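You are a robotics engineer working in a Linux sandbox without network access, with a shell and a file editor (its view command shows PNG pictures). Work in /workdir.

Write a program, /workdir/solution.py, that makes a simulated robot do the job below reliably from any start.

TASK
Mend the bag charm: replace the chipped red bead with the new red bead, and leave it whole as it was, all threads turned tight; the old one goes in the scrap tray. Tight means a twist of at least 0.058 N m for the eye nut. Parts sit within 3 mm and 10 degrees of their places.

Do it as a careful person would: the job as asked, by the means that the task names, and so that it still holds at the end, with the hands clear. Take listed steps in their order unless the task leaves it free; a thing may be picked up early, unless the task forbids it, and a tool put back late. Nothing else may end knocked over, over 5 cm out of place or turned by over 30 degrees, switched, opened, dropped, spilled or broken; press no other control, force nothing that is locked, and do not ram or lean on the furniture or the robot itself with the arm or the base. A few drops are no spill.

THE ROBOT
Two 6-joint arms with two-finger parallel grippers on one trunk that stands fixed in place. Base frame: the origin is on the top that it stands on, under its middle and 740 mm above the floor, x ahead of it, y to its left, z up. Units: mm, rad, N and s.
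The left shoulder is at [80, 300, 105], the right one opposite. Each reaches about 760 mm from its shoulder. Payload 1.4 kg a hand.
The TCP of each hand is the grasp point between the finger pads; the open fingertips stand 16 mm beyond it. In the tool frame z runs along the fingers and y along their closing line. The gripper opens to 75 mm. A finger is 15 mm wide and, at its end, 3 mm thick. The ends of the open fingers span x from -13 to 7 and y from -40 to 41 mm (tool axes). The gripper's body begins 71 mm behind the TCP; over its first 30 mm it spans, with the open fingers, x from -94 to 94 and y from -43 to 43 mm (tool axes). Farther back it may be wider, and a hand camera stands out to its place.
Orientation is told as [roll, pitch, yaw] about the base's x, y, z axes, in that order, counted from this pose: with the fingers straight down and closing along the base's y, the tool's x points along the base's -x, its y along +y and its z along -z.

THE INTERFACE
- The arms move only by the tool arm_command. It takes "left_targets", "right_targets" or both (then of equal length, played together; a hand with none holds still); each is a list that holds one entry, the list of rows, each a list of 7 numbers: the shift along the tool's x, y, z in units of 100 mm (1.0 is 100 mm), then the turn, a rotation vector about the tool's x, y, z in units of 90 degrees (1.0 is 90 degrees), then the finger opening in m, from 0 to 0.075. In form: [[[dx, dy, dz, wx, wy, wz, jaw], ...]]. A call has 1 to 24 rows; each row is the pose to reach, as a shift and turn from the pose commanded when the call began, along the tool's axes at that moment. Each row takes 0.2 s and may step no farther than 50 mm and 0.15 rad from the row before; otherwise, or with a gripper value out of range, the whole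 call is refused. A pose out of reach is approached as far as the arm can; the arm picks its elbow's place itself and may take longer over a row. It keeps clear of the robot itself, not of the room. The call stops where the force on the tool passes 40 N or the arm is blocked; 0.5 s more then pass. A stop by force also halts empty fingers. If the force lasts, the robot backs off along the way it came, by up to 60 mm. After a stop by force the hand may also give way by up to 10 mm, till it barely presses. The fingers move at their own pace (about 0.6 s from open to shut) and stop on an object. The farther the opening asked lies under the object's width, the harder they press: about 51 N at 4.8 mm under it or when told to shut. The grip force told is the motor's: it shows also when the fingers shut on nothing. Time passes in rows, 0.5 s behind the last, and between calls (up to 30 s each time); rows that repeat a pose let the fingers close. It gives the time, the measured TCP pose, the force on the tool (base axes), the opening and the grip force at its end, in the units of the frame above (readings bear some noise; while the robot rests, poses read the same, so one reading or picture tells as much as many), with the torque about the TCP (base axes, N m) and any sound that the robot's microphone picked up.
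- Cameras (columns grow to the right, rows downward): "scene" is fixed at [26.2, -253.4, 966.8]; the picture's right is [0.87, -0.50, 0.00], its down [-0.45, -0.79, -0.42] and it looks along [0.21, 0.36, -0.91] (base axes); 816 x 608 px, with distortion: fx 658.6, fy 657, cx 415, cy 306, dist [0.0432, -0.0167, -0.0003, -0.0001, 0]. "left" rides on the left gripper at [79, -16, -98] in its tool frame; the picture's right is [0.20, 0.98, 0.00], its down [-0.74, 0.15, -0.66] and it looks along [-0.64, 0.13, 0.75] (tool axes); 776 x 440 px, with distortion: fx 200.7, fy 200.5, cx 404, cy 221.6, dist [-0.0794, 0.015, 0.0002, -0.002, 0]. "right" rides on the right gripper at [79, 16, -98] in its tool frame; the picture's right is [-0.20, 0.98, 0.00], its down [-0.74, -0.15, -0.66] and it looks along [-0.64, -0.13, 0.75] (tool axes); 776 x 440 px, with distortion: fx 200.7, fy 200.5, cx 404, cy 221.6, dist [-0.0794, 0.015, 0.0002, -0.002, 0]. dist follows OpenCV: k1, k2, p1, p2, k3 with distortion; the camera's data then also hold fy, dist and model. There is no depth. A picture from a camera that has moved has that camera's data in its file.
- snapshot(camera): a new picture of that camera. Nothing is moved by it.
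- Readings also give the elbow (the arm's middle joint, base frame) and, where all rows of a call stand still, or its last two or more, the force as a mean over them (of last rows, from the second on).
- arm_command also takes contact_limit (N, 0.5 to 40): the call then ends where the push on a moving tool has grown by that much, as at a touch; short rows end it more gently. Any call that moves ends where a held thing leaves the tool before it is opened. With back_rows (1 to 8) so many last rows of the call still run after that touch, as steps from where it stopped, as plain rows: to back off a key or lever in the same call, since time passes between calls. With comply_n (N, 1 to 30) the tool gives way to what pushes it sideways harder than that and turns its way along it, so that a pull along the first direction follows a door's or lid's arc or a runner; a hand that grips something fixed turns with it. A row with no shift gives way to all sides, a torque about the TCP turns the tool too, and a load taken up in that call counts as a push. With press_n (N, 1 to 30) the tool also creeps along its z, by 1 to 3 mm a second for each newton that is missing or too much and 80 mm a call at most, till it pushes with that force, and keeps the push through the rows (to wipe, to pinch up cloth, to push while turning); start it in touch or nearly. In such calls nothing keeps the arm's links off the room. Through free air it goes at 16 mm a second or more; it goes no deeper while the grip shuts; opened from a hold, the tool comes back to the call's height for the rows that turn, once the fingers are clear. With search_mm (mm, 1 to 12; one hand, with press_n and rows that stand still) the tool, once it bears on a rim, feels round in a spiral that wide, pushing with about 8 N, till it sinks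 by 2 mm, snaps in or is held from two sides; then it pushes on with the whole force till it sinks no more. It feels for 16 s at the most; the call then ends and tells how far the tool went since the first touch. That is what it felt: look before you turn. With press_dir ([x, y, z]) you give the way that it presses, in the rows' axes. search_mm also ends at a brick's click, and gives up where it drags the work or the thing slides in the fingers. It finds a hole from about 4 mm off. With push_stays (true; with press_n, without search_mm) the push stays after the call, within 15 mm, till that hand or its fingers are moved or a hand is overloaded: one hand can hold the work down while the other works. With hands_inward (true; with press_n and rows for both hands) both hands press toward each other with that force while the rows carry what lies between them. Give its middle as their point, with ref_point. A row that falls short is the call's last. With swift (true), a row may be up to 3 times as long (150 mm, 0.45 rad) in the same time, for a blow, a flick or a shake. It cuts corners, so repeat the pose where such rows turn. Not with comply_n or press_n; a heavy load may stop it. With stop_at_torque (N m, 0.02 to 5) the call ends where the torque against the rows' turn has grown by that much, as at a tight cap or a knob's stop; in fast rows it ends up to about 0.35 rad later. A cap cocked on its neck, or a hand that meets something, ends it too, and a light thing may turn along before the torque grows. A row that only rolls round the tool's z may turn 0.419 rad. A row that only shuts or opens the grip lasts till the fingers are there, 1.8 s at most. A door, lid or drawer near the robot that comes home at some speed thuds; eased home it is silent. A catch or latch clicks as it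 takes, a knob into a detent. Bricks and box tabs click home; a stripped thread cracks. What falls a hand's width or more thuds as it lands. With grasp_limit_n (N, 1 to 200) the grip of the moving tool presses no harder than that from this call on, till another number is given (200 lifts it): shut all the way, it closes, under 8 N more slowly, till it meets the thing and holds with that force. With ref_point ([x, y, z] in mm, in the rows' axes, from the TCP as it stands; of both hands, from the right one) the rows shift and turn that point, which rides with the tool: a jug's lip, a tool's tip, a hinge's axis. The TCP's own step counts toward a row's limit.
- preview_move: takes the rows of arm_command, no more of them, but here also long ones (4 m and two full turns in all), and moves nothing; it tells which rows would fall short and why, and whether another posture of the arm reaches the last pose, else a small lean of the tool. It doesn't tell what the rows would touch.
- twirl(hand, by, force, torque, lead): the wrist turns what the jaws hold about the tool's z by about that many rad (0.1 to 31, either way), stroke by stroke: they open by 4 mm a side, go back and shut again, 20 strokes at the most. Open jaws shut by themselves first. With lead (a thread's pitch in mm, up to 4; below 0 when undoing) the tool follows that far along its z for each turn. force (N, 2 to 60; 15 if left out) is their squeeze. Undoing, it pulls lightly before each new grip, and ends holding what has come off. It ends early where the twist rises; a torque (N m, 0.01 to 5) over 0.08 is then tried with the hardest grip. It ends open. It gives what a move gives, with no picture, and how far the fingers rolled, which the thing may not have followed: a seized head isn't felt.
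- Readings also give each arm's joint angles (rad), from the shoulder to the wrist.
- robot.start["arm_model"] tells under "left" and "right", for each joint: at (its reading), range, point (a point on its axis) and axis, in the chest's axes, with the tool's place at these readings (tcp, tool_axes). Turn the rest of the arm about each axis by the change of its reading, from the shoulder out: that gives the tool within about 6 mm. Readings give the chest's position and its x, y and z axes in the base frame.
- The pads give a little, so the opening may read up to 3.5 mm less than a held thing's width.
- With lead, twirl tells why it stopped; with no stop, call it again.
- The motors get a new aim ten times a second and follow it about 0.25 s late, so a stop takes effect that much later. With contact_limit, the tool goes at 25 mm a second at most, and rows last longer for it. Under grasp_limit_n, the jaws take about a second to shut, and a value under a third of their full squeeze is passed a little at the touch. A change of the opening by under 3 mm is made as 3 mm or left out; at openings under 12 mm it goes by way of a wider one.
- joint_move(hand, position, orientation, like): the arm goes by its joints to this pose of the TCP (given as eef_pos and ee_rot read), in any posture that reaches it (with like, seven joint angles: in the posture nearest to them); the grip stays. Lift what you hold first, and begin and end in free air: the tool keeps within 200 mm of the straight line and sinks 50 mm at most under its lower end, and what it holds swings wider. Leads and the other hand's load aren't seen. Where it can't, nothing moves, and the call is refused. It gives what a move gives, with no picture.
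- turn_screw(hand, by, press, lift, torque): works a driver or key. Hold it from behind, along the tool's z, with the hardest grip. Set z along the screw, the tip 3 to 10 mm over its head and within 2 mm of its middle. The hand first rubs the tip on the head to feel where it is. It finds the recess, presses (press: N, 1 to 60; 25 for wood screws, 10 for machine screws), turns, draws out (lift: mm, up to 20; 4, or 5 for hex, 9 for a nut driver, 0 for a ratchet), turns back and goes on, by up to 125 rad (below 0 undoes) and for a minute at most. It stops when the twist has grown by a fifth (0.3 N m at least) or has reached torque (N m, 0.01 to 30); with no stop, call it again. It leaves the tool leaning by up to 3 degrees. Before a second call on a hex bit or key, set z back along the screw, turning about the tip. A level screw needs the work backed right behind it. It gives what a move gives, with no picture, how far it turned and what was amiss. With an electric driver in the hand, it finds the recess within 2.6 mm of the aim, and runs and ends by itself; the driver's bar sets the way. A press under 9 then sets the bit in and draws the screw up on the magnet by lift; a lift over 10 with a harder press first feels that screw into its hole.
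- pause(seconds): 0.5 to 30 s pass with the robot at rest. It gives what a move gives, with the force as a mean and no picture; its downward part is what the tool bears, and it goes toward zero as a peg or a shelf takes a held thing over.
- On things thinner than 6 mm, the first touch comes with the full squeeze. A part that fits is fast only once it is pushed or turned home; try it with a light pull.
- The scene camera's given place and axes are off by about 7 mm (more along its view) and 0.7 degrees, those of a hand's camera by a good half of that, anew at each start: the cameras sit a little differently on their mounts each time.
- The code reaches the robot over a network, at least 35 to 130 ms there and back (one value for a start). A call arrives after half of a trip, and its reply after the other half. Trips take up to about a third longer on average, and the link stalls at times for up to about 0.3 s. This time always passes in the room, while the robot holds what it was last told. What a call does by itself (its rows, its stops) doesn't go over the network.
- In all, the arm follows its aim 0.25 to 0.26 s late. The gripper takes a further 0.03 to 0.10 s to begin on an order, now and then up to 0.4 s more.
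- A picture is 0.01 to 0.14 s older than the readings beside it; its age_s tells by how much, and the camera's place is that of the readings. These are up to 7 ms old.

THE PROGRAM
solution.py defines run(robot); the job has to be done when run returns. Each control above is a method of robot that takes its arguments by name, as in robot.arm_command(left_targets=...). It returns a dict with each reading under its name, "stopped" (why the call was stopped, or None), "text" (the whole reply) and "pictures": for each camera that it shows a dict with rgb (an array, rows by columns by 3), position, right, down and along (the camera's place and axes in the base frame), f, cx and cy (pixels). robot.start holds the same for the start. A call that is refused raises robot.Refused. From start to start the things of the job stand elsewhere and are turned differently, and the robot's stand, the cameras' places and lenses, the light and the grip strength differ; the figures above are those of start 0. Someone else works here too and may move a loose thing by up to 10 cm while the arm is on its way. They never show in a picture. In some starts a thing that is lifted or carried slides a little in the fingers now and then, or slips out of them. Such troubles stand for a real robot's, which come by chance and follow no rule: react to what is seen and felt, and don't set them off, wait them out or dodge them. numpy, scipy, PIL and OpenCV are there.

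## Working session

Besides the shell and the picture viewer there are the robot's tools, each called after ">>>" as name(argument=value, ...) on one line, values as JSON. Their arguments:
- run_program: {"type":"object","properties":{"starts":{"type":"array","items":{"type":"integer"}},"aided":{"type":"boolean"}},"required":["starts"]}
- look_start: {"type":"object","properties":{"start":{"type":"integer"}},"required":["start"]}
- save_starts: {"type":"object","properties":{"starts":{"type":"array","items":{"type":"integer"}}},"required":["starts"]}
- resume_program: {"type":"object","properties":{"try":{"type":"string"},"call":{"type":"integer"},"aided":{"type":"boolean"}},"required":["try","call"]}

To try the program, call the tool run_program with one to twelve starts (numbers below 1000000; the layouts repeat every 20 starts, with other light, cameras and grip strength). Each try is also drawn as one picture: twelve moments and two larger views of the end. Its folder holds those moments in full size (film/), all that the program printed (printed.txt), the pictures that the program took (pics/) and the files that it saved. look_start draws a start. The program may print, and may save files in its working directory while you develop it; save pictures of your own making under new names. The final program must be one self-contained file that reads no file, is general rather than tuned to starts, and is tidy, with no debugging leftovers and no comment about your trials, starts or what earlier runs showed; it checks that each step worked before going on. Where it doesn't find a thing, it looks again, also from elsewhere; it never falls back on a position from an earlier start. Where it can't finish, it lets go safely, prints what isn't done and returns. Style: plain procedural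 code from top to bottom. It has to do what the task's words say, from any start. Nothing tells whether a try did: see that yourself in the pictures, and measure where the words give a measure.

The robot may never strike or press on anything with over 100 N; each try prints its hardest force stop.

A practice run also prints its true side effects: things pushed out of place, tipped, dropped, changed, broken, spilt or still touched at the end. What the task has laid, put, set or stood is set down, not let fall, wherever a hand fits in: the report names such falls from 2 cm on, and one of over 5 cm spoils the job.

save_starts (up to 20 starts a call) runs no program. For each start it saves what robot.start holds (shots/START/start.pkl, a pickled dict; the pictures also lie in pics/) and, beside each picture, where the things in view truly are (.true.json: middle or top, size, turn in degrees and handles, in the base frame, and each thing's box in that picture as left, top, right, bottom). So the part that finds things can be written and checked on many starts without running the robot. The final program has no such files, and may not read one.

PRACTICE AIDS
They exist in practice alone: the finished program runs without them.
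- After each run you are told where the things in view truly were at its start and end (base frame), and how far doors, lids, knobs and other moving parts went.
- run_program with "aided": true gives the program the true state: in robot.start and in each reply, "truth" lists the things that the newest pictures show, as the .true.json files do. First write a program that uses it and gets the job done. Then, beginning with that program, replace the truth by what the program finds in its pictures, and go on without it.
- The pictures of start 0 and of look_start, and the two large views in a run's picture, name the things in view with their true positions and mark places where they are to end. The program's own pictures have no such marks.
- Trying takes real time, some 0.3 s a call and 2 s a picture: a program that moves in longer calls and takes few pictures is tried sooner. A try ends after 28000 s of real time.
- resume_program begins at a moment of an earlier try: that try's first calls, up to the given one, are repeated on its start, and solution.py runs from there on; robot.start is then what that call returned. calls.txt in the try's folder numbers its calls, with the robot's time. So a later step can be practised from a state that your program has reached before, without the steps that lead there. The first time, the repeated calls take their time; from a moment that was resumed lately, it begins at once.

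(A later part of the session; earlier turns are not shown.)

View /tmp/a.png

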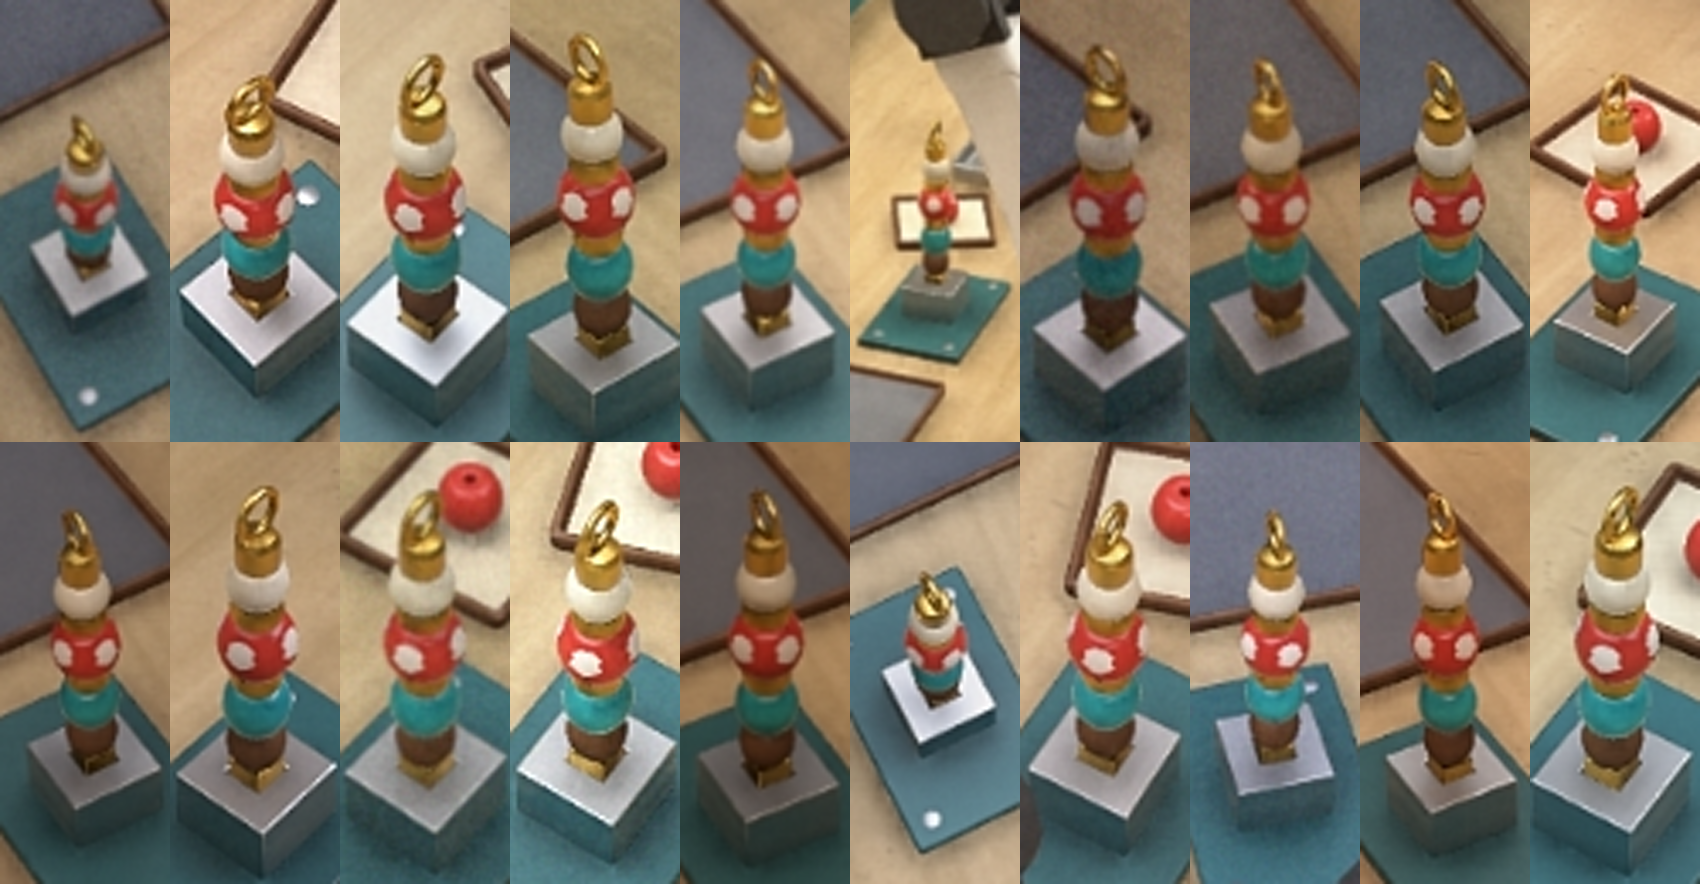

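View /tmp/b.png

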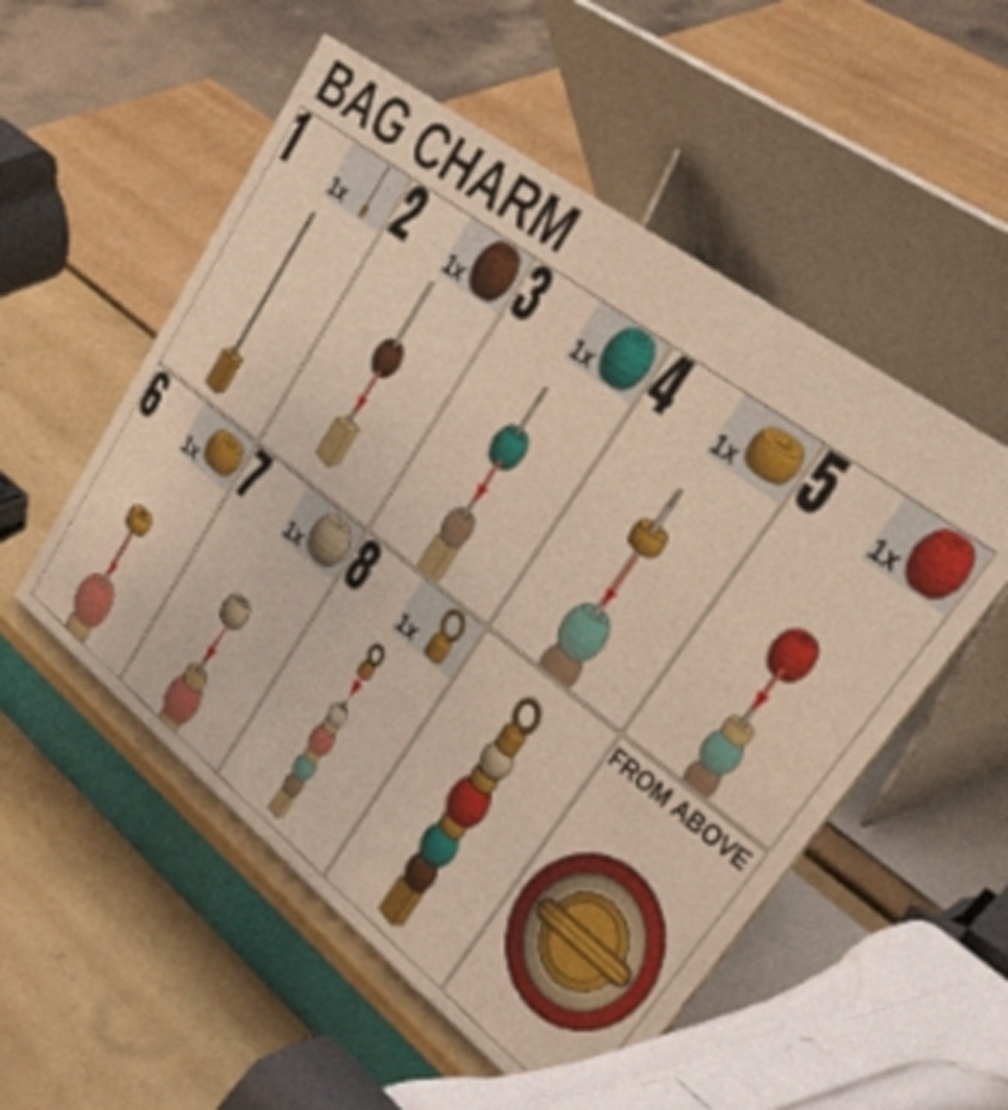

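```bash
mkdir -p /workdir/dev; cd /workdir/dev; cat > kin.py <<'E'
import numpy as np, pickle
from scipy.spatial.transform import Rotation as Rot
from scipy.optimize import least_squares
R0=np.diag([-1.,1,-1])
def rpy2R(r): return Rot.from_euler('xyz',r).as_matrix()@R0
def R2rpy(R): return Rot.from_matrix(R@R0).as_euler('xyz')
IDX=[0,1,3,4,5,6]
class Arm:
    def __init__(s,start,side):
        m=start['arm_model'][side]; c=np.array(start['chest position'])
        s.at=np.array(m['at'])[IDX]; s.rng=np.array(m['range'])[IDX]
        s.pt=np.array(m['point'])[IDX]+c; s.ax=np.array(m['axis'])[IDX]; s.ax/=np.linalg.norm(s.ax,axis=1)[:,None]
        s.tcp=np.array(m['tcp'])+c; s.R=Rot.from_matrix(np.array(m['tool_axes']).T).as_matrix()
    def fk(s,q):
        R=np.eye(3);t=np.zeros(3)
        for i in range(6):
            Ri=Rot.from_rotvec(s.ax[i]*(q[i]-s.at[i])).as_matrix()
            t=t+R@(s.pt[i]-Ri@s.pt[i]); R=R@Ri
        return R@s.tcp+t,R@s.R
    def ik(s,p,R,q0=None,lim=True):
        def f(q):
            pp,RR=s.fk(q); return np.r_[pp-p,200*Rot.from_matrix(RR@R.T).as_rotvec()]
        q0=s.at if q0 is None else q0
        r=least_squares(f,np.clip(q0,s.rng[:,0]+1e-3,s.rng[:,1]-1e-3),bounds=(s.rng[:,0],s.rng[:,1]) if lim else (-np.inf,np.inf))
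        return r.x,np.linalg.norm(r.fun)
E
python3 -c "
from kin import *
np.set_printoptions(precision=2,suppress=True,linewidth=200)
st=pickle.load(open('../shots/0/start.pkl','rb'))
for side in ['left','right']:
  A=Arm(st,side)
  for xy in [(255,150),(205,100),(255,100),(205,50),(255,50),(255,0)]:
    b=A.pt[0][:2]; az=np.arctan2(xy[1]-b[1],xy[0]-b[0])
    print(side,xy,'r',np.hypot(*(xy-b)).round(),'az',np.degrees(az).round())
    for z in [145,160,180]:
        out=[]
        for dy in [-135,-90,-45,0,45,90,135]:
            q,e=A.ik(np.array([*xy,z]),rpy2R([0,0,az+np.radians(dy)]),lim=False)
            out.append('%5.1f/%4.0f'%(np.degrees(q[3]),np.degrees(q[5])) if e<0.1 else '    --    ')
        print('   z',z,out)
"

```

```text
left (255, 150) r 246.0 az -38.0
   z 145 [' 81.2/-127', ' 80.1/ -80', ' 79.9/ -39', ' 80.1/   0', ' 79.9/  39', ' 80.1/  80', ' 81.2/ 127']
   z 160 [' 84.6/-127', ' 83.5/ -80', ' 83.4/ -39', ' 83.5/   0', ' 83.4/  39', ' 83.5/  80', ' 84.6/ 127']
   z 180 [' 89.0/-127', ' 88.1/ -80', ' 88.0/ -39', ' 88.2/   0', ' 88.0/  39', ' 88.1/  80', ' 89.0/ 127']
left (205, 100) r 247.0 az -54.0
   z 145 [' 81.2/ 233', ' 80.1/ -80', ' 80.0/ -39', ' 80.1/   0', ' 80.0/  39', ' 80.1/  80', ' 81.2/ 127']
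   z 160 [' 84.5/ 233', ' 83.5/ -80', ' 83.4/ -39', ' 83.5/   0', ' 83.4/  39', ' 83.5/  80', ' 84.5/ 127']
   z 180 [' 89.0/ 233', ' 88.1/ -80', ' 88.0/ -39', ' 88.2/   0', ' 88.0/  39', ' 88.1/  80', ' 89.0/ 127']
left (255, 100) r 279.0 az -46.0
   z 145 [' 80.1/ 232', ' 80.0/ -81', ' 80.6/ -39', ' 81.1/   0', ' 80.6/  39', ' 80.0/  81', ' 80.1/ 128']
   z 160 [' 83.5/ 232', ' 83.4/ -81', ' 84.1/ -39', ' 84.6/   0', ' 84.1/  39', ' 83.4/  81', ' 83.5/ 128']
   z 180 [' 88.1/ 232', ' 88.1/ -81', ' 88.9/ -39', ' 89.4/   0', ' 88.9/  39', ' 88.1/  81', ' 88.1/ 128']
left (205, 50) r 289.0 az -60.0
   z 145 [' 80.0/ 232', ' 80.1/ -81', ' 81.0/ -39', ' 81.6/   0', ' 81.0/  39', ' 80.1/  81', ' 80.0/ 128']
   z 160 [' 83.4/ 232', ' 83.6/ -81', ' 84.5/ -39', ' 85.1/   0', ' 84.5/  39', ' 83.6/  81', ' 83.4/ 128']
   z 180 [' 88.0/ 232', ' 88.2/ -81', ' 89.4/ -39', ' 90.0/   0', ' 89.4/  39', ' 88.2/  81', ' 88.0/ 128']
left (255, 50) r 317.0 az -52.0
   z 145 [' 80.0/ 231', ' 81.0/ -82', ' 82.7/ -40', ' 83.6/   0', ' 82.7/  40', ' 81.0/  82', ' 80.0/ 129']
   z 160 [' 83.5/ 231', ' 84.5/ -82', ' 86.3/ -40', ' 87.3/   0', ' 86.3/  40', ' 84.5/  82', ' 83.5/ 129']
   z 180 [' 88.1/ 231', ' 89.3/ -82', ' 91.3/ -40', ' 92.5/   0', ' 91.3/  40', ' 89.3/  82', ' 88.2/ 129']
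left (255, 0) r 358.0 az -57.0
   z 145 [' 81.3/ 230', ' 83.6/ -83', ' 86.8/ -40', ' 88.5/   0', ' 86.8/  40', ' 83.6/  83', ' 81.3/ 130']
   z 160 [' 84.9/ 230', ' 87.2/ -83', ' 90.7/ -40', ' 92.7/   0', ' 90.8/  40', ' 87.2/  83', ' 84.9/ 130']
   z 180 [' 89.7/ 230', ' 92.4/ -83', ' 96.5/ -40', ' 99.0/   0', ' 96.6/  40', ' 92.4/  83', ' 89.7/ 130']
right (255, 150) r 491.0 az 67.0
   z 145 ['    --    ', '    --    ', '    --    ', '    --    ', '    --    ', '    --    ', '    --    ']
   z 160 ['    --    ', '    --    ', '    --    ', '    --    ', '    --    ', '    --    ', '    --    ']
   z 180 ['    --    ', '    --    ', '    --    ', '    --    ', '    --    ', '    --    ', '    --    ']
right (205, 100) r 426.0 az 70.0
   z 145 [' 87.6/ 130', ' 93.8/  84', '    --    ', '    --    ', '    --    ', ' 93.8/ -84', ' 87.6/ 229']
   z 160 [' 91.6/ 130', ' 99.1/  84', '    --    ', '    --    ', '    --    ', ' 99.1/ -84', ' 91.6/ 229']
   z 180 [' 97.6/ 130', '110.8/  84', '    --    ', '    --    ', '    --    ', '110.8/ -84', ' 97.6/ 229']
right (255, 100) r 445.0 az 64.0
   z 145 [' 90.9/ 131', '101.2/  84', '    --    ', '    --    ', '    --    ', '101.2/ -84', ' 90.9/ 229']
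   z 160 [' 95.5/ 131', '    --    ', '    --    ', '    --    ', '    --    ', '    --    ', ' 95.5/ 229']
   z 180 ['102.9/ 131', '    --    ', '    --    ', '    --    ', '    --    ', '    --    ', '102.9/ 229']
right (205, 50) r 379.0 az 67.0
   z 145 [' 82.7/ 130', ' 85.7/  83', ' 90.1/  41', ' 92.6/  -0', ' 90.1/ -41', ' 85.7/ -83', ' 82.7/ 230']
   z 160 [' 86.3/ 130', ' 89.6/  83', ' 94.6/  41', ' 97.5/  -0', ' 94.6/ -41', ' 89.6/ -83', ' 86.3/ 230']
   z 180 [' 91.3/ 130', ' 95.1/  83', '101.5/  41', '106.4/  -0', '101.5/ -41', ' 95.1/ -83', ' 91.3/ 230']
right (255, 50) r 401.0 az 61.0
   z 145 [' 84.6/ 130', ' 88.7/  84', ' 95.3/  41', ' 99.7/  -0', ' 95.3/ -41', ' 88.7/ -84', ' 84.6/ 230']
   z 160 [' 88.3/ 130', ' 92.9/  84', '101.1/  41', '    --    ', '101.1/ -41', ' 92.9/ -84', ' 88.3/ 230']
   z 180 [' 93.6/ 130', ' 99.3/  84', '    --    ', '    --    ', '    --    ', ' 99.3/ -84', ' 93.6/ 230']
right (255, 0) r 358.0 az 57.0
   z 145 [' 81.4/ 130', ' 83.6/  83', ' 86.8/  40', ' 88.5/  -0', ' 86.8/ -40', ' 83.6/ -83', ' 81.4/ 230']
   z 160 [' 84.9/ 130', ' 87.3/  83', ' 90.8/  40', ' 92.7/  -0', ' 90.8/ -40', ' 87.3/ -83', ' 84.9/ 230']
   z 180 [' 89.8/ 130', ' 92.4/  83', ' 96.6/  40', ' 99.0/  -0', ' 96.6/ -40', ' 92.4/ -83', ' 89.7/ 230']
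```

```bash
cd /workdir/dev; cat > lib0.py <<'E'
import numpy as np, pickle, cv2
from scipy.spatial.transform import Rotation as Rot
np.set_printoptions(precision=2,suppress=True,linewidth=200)
R0=np.diag([-1.,1,-1])
def rpy2R(r): return Rot.from_euler('xyz',r).as_matrix()@R0
def R2rpy(R): return Rot.from_matrix(R@R0).as_euler('xyz')
def ori(yaw,tilt,roll=0):
    return Rot.from_euler('xyz',[roll,-tilt,yaw],degrees=True).as_matrix()@R0
S={}
LOG=[]
def note(r,tag=''):
    S['r']=r
    LOG.append((tag,{k:v for k,v in r.items() if k not in('pictures',)},r.get('pictures')))
    return r
def pose(h):
    r=S['r']; return np.array(r[h+'_eef_pos'],float),rpy2R(r[h+'_ee_rot'])
def show(h,tag=''):
    r=S['r']; print(tag,'t',r['t'],np.array(r[h+'_eef_pos']),np.degrees(r[h+'_ee_rot']),'F',r[h+'_ft_force'],'T',r[h+'_torque'],'w',r[h+'_gripper_width'],r[h+'_gripper_force'],'q',np.degrees(r[h+'_joint angles'])[[0,1,3,4,5,6]].round(1),r['stopped'] or '')
JAW={'left':75,'right':75}
def rel(robot,h,dp,dR=None,jaw=None,n=None,hold=0,step=30,**kw):
    p,R=pose(h)
    if jaw is not None: JAW[h]=jaw
    d=R.T@np.array(dp,float); w=np.zeros(3) if dR is None else R.T@Rot.from_matrix(dR).as_rotvec()
    if n is None: n=int(max(1,np.ceil(np.linalg.norm(d)/step),np.ceil(np.linalg.norm(w)/0.12)))
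    rows=[[*(d*k/n/100),*(w*k/n/(np.pi/2)),JAW[h]/1000] for k in list(range(1,n+1))+[n]*hold]
    return note(robot.arm_command(**{h+'_targets':[[[float(v) for v in r] for r in rows]]},**kw),'rel')
def goto(robot,h,P,R,it=1,**kw):
    for i in range(it):
        p,Rm=pose(h); rel(robot,h,np.array(P)-p,R@Rm.T,**kw)
def snap(robot,c,tag=''):
    r=robot.snapshot(camera=c); note(r,tag); return r['pictures'][c]
def dump():
    pickle.dump(LOG,open('log.pkl','wb'))
E
cat > e1.py <<'E'
def run(robot):
    note(robot.start,'start')
    print(robot.start.keys())
    T={x['name']:x for x in robot.start['truth']} if isinstance(robot.start['truth'],list) else robot.start['truth']
    print(str(robot.start['truth'])[:300])
    c=np.array([205,100,0.])
    az=np.degrees(np.arctan2(c[1]-300,c[0]-60))
    h='left'
    r=rel(robot,h,[-60,0,80],ori(0,30)@pose(h)[1].T); print(r['text']); print(r.keys(), r['pictures'].keys())
    show(h)
    goto(robot,h,c+[0,0,230],ori(az,30)); show(h)
    goto(robot,h,c+[0,0,230],ori(az,30)); show(h)
    r=robot.snapshot(camera='left'); print(r['text']); print(r.keys())
    snap(robot,'left','a')
    for i in range(3):
        goto(robot,h,c+[0,0,160],ori(az,30)); show(h)
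    snap(robot,'left','b'); snap(robot,'scene','b')
    for i in range(3):
        goto(robot,h,c+[0,0,160],ori(az,0)); show(h)
    snap(robot,'left','c'); snap(robot,'scene','c')
    for d in [1,1,1,1,1,1,-1,-1,-1,-1,-1,-1,-1,-1]:
        rel(robot,h,[d,0,0]); show(h,'x%+d'%d)
    for d in [1,1,1,1,1,1,-1,-1,-1,-1,-1,-1,-1,-1]:
        rel(robot,h,[0,0,d]); show(h,'z%+d'%d)
    goto(robot,h,c+[0,0,230],ori(az,30)); show(h)
    rel(robot,h,[0,0,0],jaw=0); snap(robot,'left','closed'); show(h)
    rel(robot,h,[0,0,0],jaw=27); snap(robot,'left','27'); show(h)
    dump()
E
cat lib0.py e1.py > ../solution.py
```

```text
(no output)
```

>>> run_program(starts=[0], aided=true)

```text
start 0: the program crashed; ended at 5 s after 5 calls; force stops 0; side effects: none; picture: runs/002_start0/film.png
truly, at the start (base frame, mm): wooden bead middle [205.0, 100.0, 50.0], turned -90.0 degrees; turquoise bead middle [205.0, 100.0, 69.0], turned -90.0 degrees; red bead middle [263.0, -41.0, 16.0], turned -116.0 degrees; brass spacer bead middle [205.0, 100.0, 115.0], turned -90.0 degrees; cream bead middle [205.0, 100.0, 128.0], turned -90.0 degrees; eye nut middle [205.0, 100.0, 152.0], turned -90.0 degrees; chipped red bead middle [205.0, 100.0, 99.0], turned -90.0 degrees; charm scrap top [230.0, -160.0, 4.0], turned -90.0 degrees; bead sorting tray middle [235.0, 295.0, 5.0], turned -90.0 degrees; scrap tray middle [230.0, -160.0, 9.0], turned -90.0 degrees; leaflet middle [577.0, 100.0, 203.0], turned -90.0 degrees; charm bar middle [205.0, 100.0, 80.0], turned -90.0 degrees; new bead tray middle [263.0, -41.0, 5.0], turned -116.0 degrees
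truly, at the end (base frame, mm): wooden bead middle [205.0, 100.0, 50.0], turned -90.0 degrees; turquoise bead middle [205.0, 100.0, 69.0], turned -90.0 degrees; brass spacer bead middle [205.0, 100.0, 83.0], turned -90.0 degrees; red bead middle [263.0, -41.0, 16.0], turned -116.0 degrees; brass spacer bead middle [205.0, 100.0, 115.0], turned -90.0 degrees; cream bead middle [205.0, 100.0, 128.0], turned -90.0 degrees; eye nut middle [205.0, 100.0, 152.0], turned -90.0 degrees; chipped red bead middle [205.0, 100.0, 99.0], turned -90.0 degrees; charm scrap top [230.0, -160.0, 4.0], turned -90.0 degrees; charm bar middle [205.0, 100.0, 80.0], turned -90.0 degrees; scrap tray middle [230.0, -160.0, 9.0], turned -90.0 degrees; new bead tray middle [263.0, -41.0, 5.0], turned -116.0 degrees; bead sorting tray middle [235.0, 295.0, 5.0], turned -90.0 degrees; leaflet middle [577.0, 100.0, 203.0], turned -90.0 degrees
5.0, 100.0, 69.0], 'size': [24.0, 24.0, 20.0], 'yaw': -90.0, 'tilt': 0, 'foot_top_z': [59.0, 79.0]}, {'name': 'red bead',
t: 1.6
left_eef_pos: [337.9, 296.6, 204.5]
left_ee_rot: [-0.002, -0.515, -0.002]
left_ft_force: [1.6, 0.7, 0.5]
left_torque: [-0.04, -0.04, -0.01]
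left_gripper_width: 75.1
left_gripper_force: 0.1
left_joint angles: [0.012, -0.241, 0.0, 1.756, 1.114, 1.574, 0.01]
left_elbow: [17.0, 301.1, 360.9]
right_eef_pos: [397.3, -296.2, 127.8]
right_ee_rot: [0.003, 0.019, 0.0]
right_ft_force: [-0.4, -0.9, -0.9]
right_torque: [0.03, 0.04, -0.01]
right_gripper_width: 75.1
right_gripper_force: 0.1
right_joint angles: [0.009, 0.45, 0.0, 1.264, 1.447, 1.567, 0.009]
right_elbow: [195.0, -299.0, 343.0]
left joints allow a turn about the tool's z of: [2.094, -2.094]
chest position: [-0.1, -0.1, 105.0]
chest axes: [[1.0, 0.0, 0.0], [0.0, 1.0, 0.0], [0.0, 0.0, 1.0]]
dict_keys(['stopped', 'text', 't', 'left_eef_pos', 'left_ee_rot', 'left_ft_force', 'left_torque', 'left_gripper_width', 'left_gripper_force', 'left_joint angles', 'left_elbow', 'right_eef_pos', 'right_ee_rot', 'right_ft_force', 'right_torque', 'right_gripper_width', 'right_gripper_force', 'right_joint angles', 'right_elbow', "left joints allow a turn about the tool's z of", 'chest position', 'chest axes', 'truth', 'pictures']) dict_keys([])
 t 1.6 [337.9 296.6 204.5] [ -0.11 -29.51  -0.11] F [1.6, 0.7, 0.5] T [-0.04, -0.04, -0.01] w 75.1 0.1 q [  0.7 -13.8 100.6  63.8  90.2   0.6] 
 t 3.8 [205.9 100.2 228. ] [  0.46 -30.37 -53.8 ] F [0.4, 2.5, 0.2] T [-0.05, 0.02, -0.04] w 75.1 0.2 q [ 54.3 -19.1  98.8  69.9  90.7   0.4] 
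 t 4.5 [205.7  99.6 229.7] [  0.4  -30.08 -54.2 ] F [-2.0, 2.0, -4.0] T [-0.04, -0.03, 0.07] w 75.1 0.1 q [ 54.3 -18.6  97.9  70.7  90.4   0.1] 
taken
dict_keys(['stopped', 'text', 'taken', 'truth', 'pictures'])
Traceback (most recent call last):
  File "solution.py", line 49, in run
    goto(robot,h,c+[0,0,160],ori(az,30)); show(h)
    ~~~~^^^^^^^^^^^^^^^^^^^^^^^^^^^^^^^^
  File "solution.py", line 29, in goto
    p,Rm=pose(h); rel(robot,h,np.array(P)-p,R@Rm.T,**kw)
         ~~~~^^^
  File "solution.py", line 16, in pose
    r=S['r']; return np.array(r[h+'_eef_pos'],float),rpy2R(r[h+'_ee_rot'])
                              ~^^^^^^^^^^^^^^
KeyError: 'left_eef_pos'
```

```bash
cd /workdir/dev; python3 - <<'E'
s=open('lib0.py').read()
s=s.replace("    S['r']=r\n    LOG.append((tag,{k:v for k,v in r.items() if k not in('pictures',)},r.get('pictures')))","    if 'left_eef_pos' in r: S['r']=r\n    LOG.append((tag,{k:v for k,v in {**S['r'],**r}.items() if k not in('pictures',)},r.get('pictures')))")
open('lib0.py','w').write(s)
s=open('e1.py').read()
s=s.replace("print(r['text']); print(r.keys(), r['pictures'].keys())","").replace("    r=robot.snapshot(camera='left'); print(r['text']); print(r.keys())\n","").replace("    print(robot.start.keys())\n","").replace("    print(str(robot.start['truth'])[:300])\n","")
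open('e1.py','w').write(s)
E
cat lib0.py e1.py > ../solution.py
```

```text
(no output)
```

>>> run_program(starts=[0], aided=true)

```text
start 0: the program ran to its end; ended at 36 s after 47 calls; force stops 0; side effects: none; picture: runs/003_start0/film.png
truly, at the start (base frame, mm): wooden bead middle [205.0, 100.0, 50.0], turned -90.0 degrees; turquoise bead middle [205.0, 100.0, 69.0], turned -90.0 degrees; red bead middle [263.0, -41.0, 16.0], turned -116.0 degrees; brass spacer bead middle [205.0, 100.0, 115.0], turned -90.0 degrees; cream bead middle [205.0, 100.0, 128.0], turned -90.0 degrees; eye nut middle [205.0, 100.0, 152.0], turned -90.0 degrees; chipped red bead middle [205.0, 100.0, 99.0], turned -90.0 degrees; charm scrap top [230.0, -160.0, 4.0], turned -90.0 degrees; bead sorting tray middle [235.0, 295.0, 5.0], turned -90.0 degrees; scrap tray middle [230.0, -160.0, 9.0], turned -90.0 degrees; leaflet middle [577.0, 100.0, 203.0], turned -90.0 degrees; charm bar middle [205.0, 100.0, 80.0], turned -90.0 degrees; new bead tray middle [263.0, -41.0, 5.0], turned -116.0 degrees
truly, at the end (base frame, mm): wooden bead middle [205.0, 100.0, 50.0], turned -90.0 degrees; turquoise bead middle [205.0, 100.0, 69.0], turned -90.0 degrees; brass spacer bead middle [205.0, 100.0, 83.0], turned -90.0 degrees; red bead middle [263.0, -41.0, 16.0], turned -116.0 degrees; brass spacer bead middle [205.0, 100.0, 115.0], turned -90.0 degrees; cream bead middle [205.0, 100.0, 128.0], turned -90.0 degrees; eye nut middle [205.0, 100.0, 152.0], turned -90.0 degrees; chipped red bead middle [205.0, 100.0, 99.0], turned -90.0 degrees; charm scrap top [230.0, -160.0, 4.0], turned -90.0 degrees; charm bar middle [205.0, 100.0, 80.0], turned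 -90.0 degrees; scrap tray middle [230.0, -160.0, 9.0], turned -90.0 degrees; new bead tray middle [263.0, -41.0, 5.0], turned -116.0 degrees; bead sorting tray middle [235.0, 295.0, 5.0], turned -90.0 degrees; leaflet middle [577.0, 100.0, 203.0], turned -90.0 degrees
.69] F [1.4, 0.0, 0.2] T [0.02, -0.03, -0.03] w 75.1 0.1 q [54.   4.8 91.7 83.8 89.9  0.3] 
z+1 t 22.4 [204.8 100.  160.1] [ -0.11   0.29 -53.69] F [0.1, -0.9, 0.2] T [0.0, -0.02, -0.02] w 75.1 0.2 q [54.   4.8 91.7 83.9 89.9  0.3] 
z+1 t 23.1 [204.5 101.  161.6] [ -0.11   0.52 -53.63] F [-0.8, 1.2, -2.0] T [0.0, -0.04, 0.0] w 75.1 0.1 q [53.9  4.8 91.3 84.3 89.9  0.3] 
z+1 t 23.9 [204.4 100.7 161.6] [ -0.11   0.4  -53.69] F [-0.7, 0.7, -0.8] T [-0.06, -0.04, 0.0] w 75.1 0.1 q [54.   4.8 91.3 84.3 89.9  0.3] 
z+1 t 24.7 [204.  100.5 163.1] [ -0.11   0.4  -53.69] F [-1.6, 3.9, -4.4] T [-0.01, -0.04, -0.05] w 75.1 0.0 q [54.1  4.8 90.9 84.7 89.9  0.3] 
z+1 t 25.4 [204.5 100.3 164.8] [ -0.06   0.29 -53.69] F [-0.5, 1.0, -1.0] T [-0.02, -0.03, 0.01] w 75.1 0.0 q [54.   4.8 90.6 84.9 89.9  0.3] 
z+1 t 26.2 [204.7  99.8 165.7] [ -0.06   0.23 -53.69] F [-1.0, 1.4, -0.9] T [-0.03, -0.03, -0.02] w 75.1 0.0 q [54.   4.8 90.3 85.  89.9  0.3] 
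z-1 t 27.0 [204.6  99.5 165.7] [ -0.11   0.11 -53.69] F [1.2, 0.9, 0.3] T [0.04, 0.01, -0.02] w 75.1 0.1 q [54.1  4.8 90.3 85.  89.9  0.4] 
z-1 t 27.7 [204.5 100.1 165. ] [ -0.11   0.17 -53.69] F [0.1, 0.1, -0.2] T [0.01, -0.01, -0.04] w 75.1 0.1 q [54.   4.8 90.5 84.9 89.9  0.3] 
z-1 t 28.5 [204.  100.4 164.1] [ -0.11   0.4  -53.69] F [1.0, -1.6, 0.5] T [0.01, -0.01, -0.03] w 75.1 0.0 q [54.1  4.8 90.7 84.8 89.9  0.4] 
z-1 t 29.3 [204.2 100.2 163.6] [ -0.11   0.4  -53.69] F [0.1, -1.0, -0.1] T [0.01, -0.01, -0.01] w 75.1 0.0 q [54.1  4.8 90.8 84.7 89.9  0.4] 
z-1 t 30.0 [204.2 100.  162.6] [ -0.11   0.29 -53.69] F [2.1, -0.5, 1.0] T [0.07, -0.01, 0.01] w 75.1 0.2 q [54.1  4.8 91.1 84.4 89.9  0.4] 
z-1 t 30.8 [204.1 100.1 162.6] [ -0.11   0.4  -53.69] F [0.0, -0.2, 1.1] T [0.0, 0.02, 0.01] w 75.1 0.1 q [54.1  4.8 91.1 84.4 89.9  0.4] 
z-1 t 31.6 [204.3 100.1 161. ] [ -0.11   0.4  -53.69] F [1.2, -1.2, 0.5] T [0.04, 0.0, -0.01] w 75.1 0.1 q [54.1  4.8 91.5 84.1 89.9  0.4] 
z-1 t 32.3 [203.4 100.2 158.9] [ -0.11   0.52 -53.69] F [0.9, -0.6, 0.8] T [0.01, 0.0, -0.04] w 75.1 0.0 q [54.1  4.8 92.  83.8 89.9  0.4] 
 t 33.9 [203.4  99.9 229.6] [  0.11 -29.97 -54.09] F [2.1, -0.7, 3.3] T [0.01, 0.1, 0.01] w 75.1 0.1 q [ 54.5 -18.9  98.   70.8  90.3   0.3] 
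 t 35.1 [203.9  99.7 229.1] [  0.11 -30.19 -54.2 ] F [0.3, 0.0, 0.6] T [0.02, -0.04, -0.01] w 0.0 39.0 q [ 54.4 -19.   98.3  70.5  90.1   0.1] 
 t 36.1 [203.9  99.7 229.1] [  0.   -30.19 -54.2 ] F [0.1, 0.3, -0.7] T [0.0, 0.0, 0.01] w 27.0 0.1 q [ 54.3 -19.   98.3  70.5  90.1   0.1]
```

```bash
cd /workdir; ls runs/003_start0 runs/003_start0/pics; head -22 runs/003_start0/printed.txt; cat > dev/mont.py <<'E'
import sys,cv2,numpy as np
def mont(ims,cols,path):
    h=max(i.shape[0] for i in ims); w=max(i.shape[1] for i in ims)
    rows=(len(ims)+cols-1)//cols
    out=np.zeros((rows*h,cols*w,3),np.uint8)
    for k,i in enumerate(ims):
        out[k//cols*h:k//cols*h+i.shape[0],k%cols*w:k%cols*w+i.shape[1]]=i
    cv2.imwrite(path,out[:,:,::-1])
if __name__=='__main__':
    mont([cv2.imread(f)[:,:,::-1] for f in sys.argv[3:]],int(sys.argv[2]),sys.argv[1])
E
python3 dev/mont.py /tmp/a.png 2 runs/003_start0/pics/*_left.png
```

```text
runs/003_start0:
calls.txt
film
film.png
log.pkl
pics
printed.txt
solution.py

runs/003_start0/pics:
000_left.json
000_left.png
000_right.json
000_right.png
000_scene.json
000_scene.png
004_left.json
004_left.png
009_left.json
009_left.png
010_scene.json
010_scene.png
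014_left.json
014_left.png
015_scene.json
015_scene.png
050_left.json
050_left.png
052_left.json
052_left.png
 t 1.6 [337.9 296.6 204.5] [ -0.11 -29.51  -0.11] F [1.6, 0.7, 0.5] T [-0.04, -0.04, -0.01] w 75.1 0.1 q [  0.7 -13.8 100.6  63.8  90.2   0.6] 
 t 3.8 [205.9 100.2 228. ] [  0.46 -30.37 -53.8 ] F [0.4, 2.5, 0.2] T [-0.05, 0.02, -0.04] w 75.1 0.2 q [ 54.3 -19.1  98.8  69.9  90.7   0.4] 
 t 4.5 [204.8  99.6 229.3] [  0.4  -29.91 -54.32] F [-0.8, 1.5, -2.3] T [-0.03, -0.03, 0.03] w 75.1 0.1 q [ 54.4 -18.6  97.9  70.8  90.4   0.1] 
 t 5.8 [205.1 100.4 161.5] [ -0.29 -29.68 -53.86] F [0.7, -2.6, 1.5] T [0.08, 0.07, 0.05] w 75.1 0.1 q [ 53.8 -22.8 116.6  56.5  89.7  -0.1] 
 t 6.5 [204.3  99.2 159.6] [ -0.06 -29.68 -54.09] F [1.1, 0.8, 1.6] T [0.07, 0.05, -0.03] w 75.1 0.1 q [ 54.1 -22.8 117.   56.   89.9   0. ] 
 t 7.3 [205.1 100.2 159.6] [ -0.11 -29.79 -54.03] F [0.3, -1.7, 0.2] T [0.02, 0.0, -0.01] w 75.1 0.1 q [ 53.9 -23.  117.2  56.   89.8  -0.1] 
 t 9.0 [204.2 100.4 159.9] [  0.    -0.69 -54.49] F [-1.8, 5.0, -3.9] T [-0.04, -0.01, 0.01] w 75.1 0.2 q [54.2  3.7 92.7 82.9 89.9 -0.3] 
 t 9.8 [205.3  99.6 159.5] [  0.    -0.23 -54.09] F [-1.3, 4.1, -2.1] T [-0.05, -0.02, -0.05] w 75.1 0.1 q [54.   4.4 92.1 83.2 90.  -0.1] 
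 t 10.6 [205.2 100.7 160.4] [ -0.23   0.11 -53.92] F [-1.7, 1.2, -1.8] T [-0.04, -0.02, 0.01] w 75.1 0.1 q [53.8  4.6 91.8 83.7 89.8 -0.1] 
x+1 t 11.5 [205.7 100.2 160.1] [ -0.11   0.11 -53.92] F [-2.5, 0.8, -0.8] T [-0.01, -0.02, -0.02] w 75.1 0.0 q [53.8  4.7 91.7 83.7 89.9 -0.1] 
x+1 t 12.3 [206.7 100.7 160.2] [ -0.06   0.11 -53.8 ] F [-0.8, 1.0, -0.8] T [0.0, -0.04, 0.02] w 75.1 0.0 q [53.6  4.7 91.7 83.6 89.9 -0.1] 
x+1 t 13.0 [207.6  99.8 159.9] [ -0.06   0.11 -53.74] F [-0.4, 0.9, -1.0] T [0.0, -0.01, -0.01] w 75.1 0.1 q [53.6  5.  91.4 83.6 89.9 -0.1] 
x+1 t 13.8 [208.6 100.  161. ] [ -0.11   0.   -53.63] F [-1.4, 1.5, -1.4] T [0.0, -0.01, 0.02] w 75.1 0.1 q [53.4  5.  91.2 83.8 89.9 -0.2] 
x+1 t 14.6 [210.   99.2 160.8] [ -0.11   0.   -53.63] F [-3.2, 4.9, -4.3] T [-0.04, -0.03, -0.02] w 75.1 0.0 q [53.3  5.3 90.9 83.8 89.9 -0.4] 
x+1 t 15.3 [210.8  99.3 160.9] [ -0.11   0.   -53.63] F [-0.6, 0.1, -0.3] T [0.01, -0.02, 0.02] w 75.1 0.1 q [53.1  5.4 90.8 83.8 89.9 -0.5] 
x-1 t 16.1 [210.7  99.2 161. ] [ -0.11   0.   -53.69] F [-0.7, -0.6, 0.2] T [0.04, -0.02, 0.0] w 75.1 0.1 q [53.1  5.4 90.8 83.8 89.9 -0.5] 
x-1 t 16.8 [210.7  99.3 161.1] [ -0.11  -0.11 -53.69] F [2.0, -3.7, 2.2] T [-0.01, -0.03, -0.02] w 75.1 0.0 q [53.1  5.4 90.8 83.8 89.9 -0.5] 
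x-1 t 17.6 [210.3  98.9 161. ] [ -0.11   0.   -53.8 ] F [0.5, -0.5, 1.0] T [0.02, -0.03, 0.03] w 75.1 0.1 q [53.2  5.4 90.8 83.8 89.9 -0.5] 
x-1 t 18.4 [209.5  99.4 160.3] [ -0.11   0.06 -53.8 ] F [1.2, -1.0, 0.2] T [-0.02, 0.01, -0.03] w 75.1 0.1 q [53.3  5.3 91.  83.8 89.9 -0.4] 
x-1 t 19.2 [208.5  99.5 160.7] [ -0.11   0.06 -53.69] F [1.0, -1.3, 0.5] T [0.0, 0.01, -0.04] w 75.1 0.0 q [53.5  5.3 91.  83.9 89.9 -0.2] 
x-1 t 20.0 [207.   99.  160.2] [ -0.11   0.23 -53.69] F [1.2, -1.2, 1.3] T [-0.01, -0.02, -0.07] w 75.1 0.1 q [53.7  5.2 91.2 83.8 89.9  0. ] 
x-1 t 20.8 [206.5  98.9 161. ] [ -0.11   0.11 -53.69] F [1.9, -2.4, 1.2] T [0.03, 0.02, -0.01] w 75.1 0.0 q [53.9  5.  91.3 83.9 89.9  0.1] 
```

View /tmp/a.png

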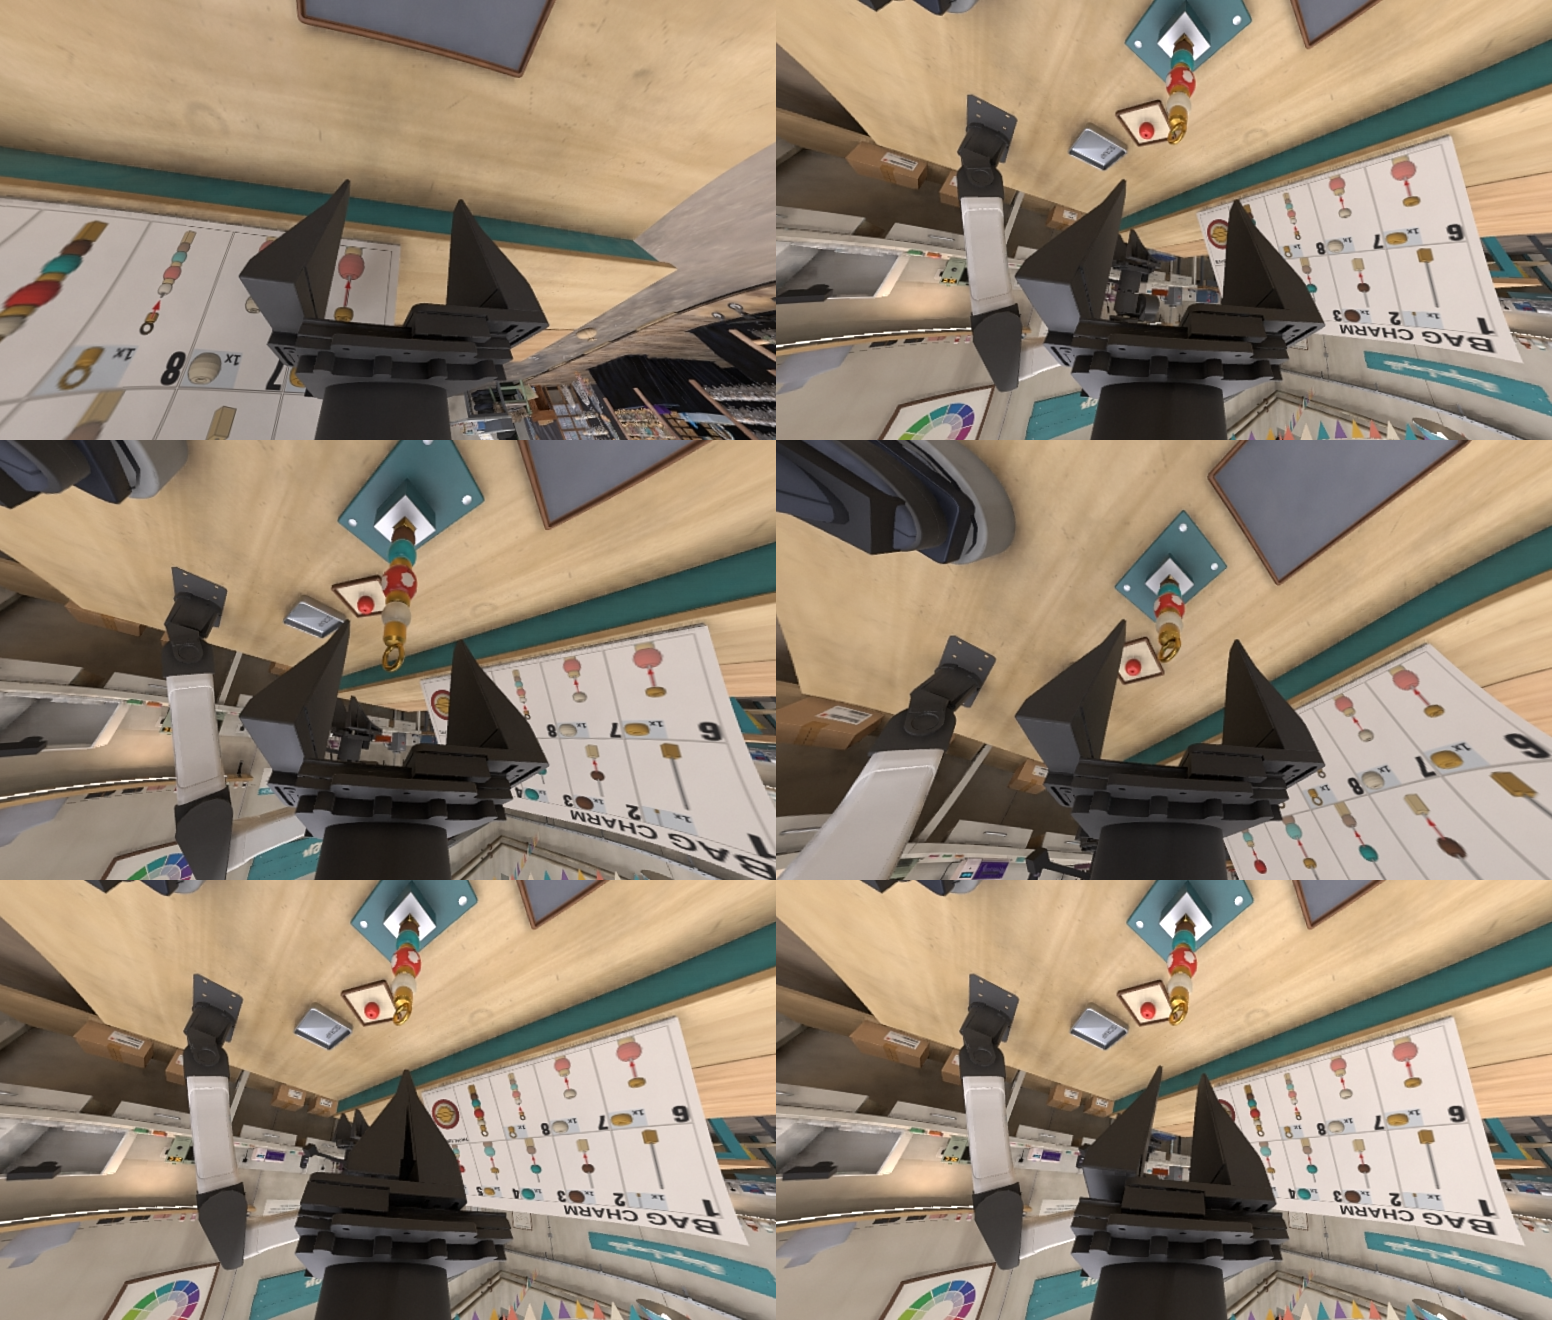

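```bash
cd /workdir; ls runs/003_start0/film; head -8 runs/003_start0/calls.txt | cut -c1-250; python3 -c "
import cv2,numpy as np
import sys; sys.path.insert(0,'dev')
from mont import mont
L=lambda f:cv2.imread('runs/003_start0/pics/'+f)[:,:,::-1]
z=lambda a,k:cv2.resize(a,None,fx=k,fy=k,interpolation=cv2.INTER_CUBIC)
mont([z(L('009_left.png')[0:250,320:490],3),z(L('052_left.png')[60:310,320:490],3),z(L('010_scene.png')[110:360,310:480],3)],3,'/tmp/a.png')
"
```

```text
00_0s.png
01_6s.png
02_6s.png
03_7s.png
04_11s.png
05_16s.png
06_16s.png
07_22s.png
08_27s.png
09_32s.png
10_32s.png
11_36s.png
1 1.6 s arm_command
2 3.8 s arm_command
3 4.5 s arm_command
4 4.6 s snapshot
5 5.8 s arm_command
6 6.5 s arm_command
7 7.3 s arm_command
8 7.4 s snapshot
```

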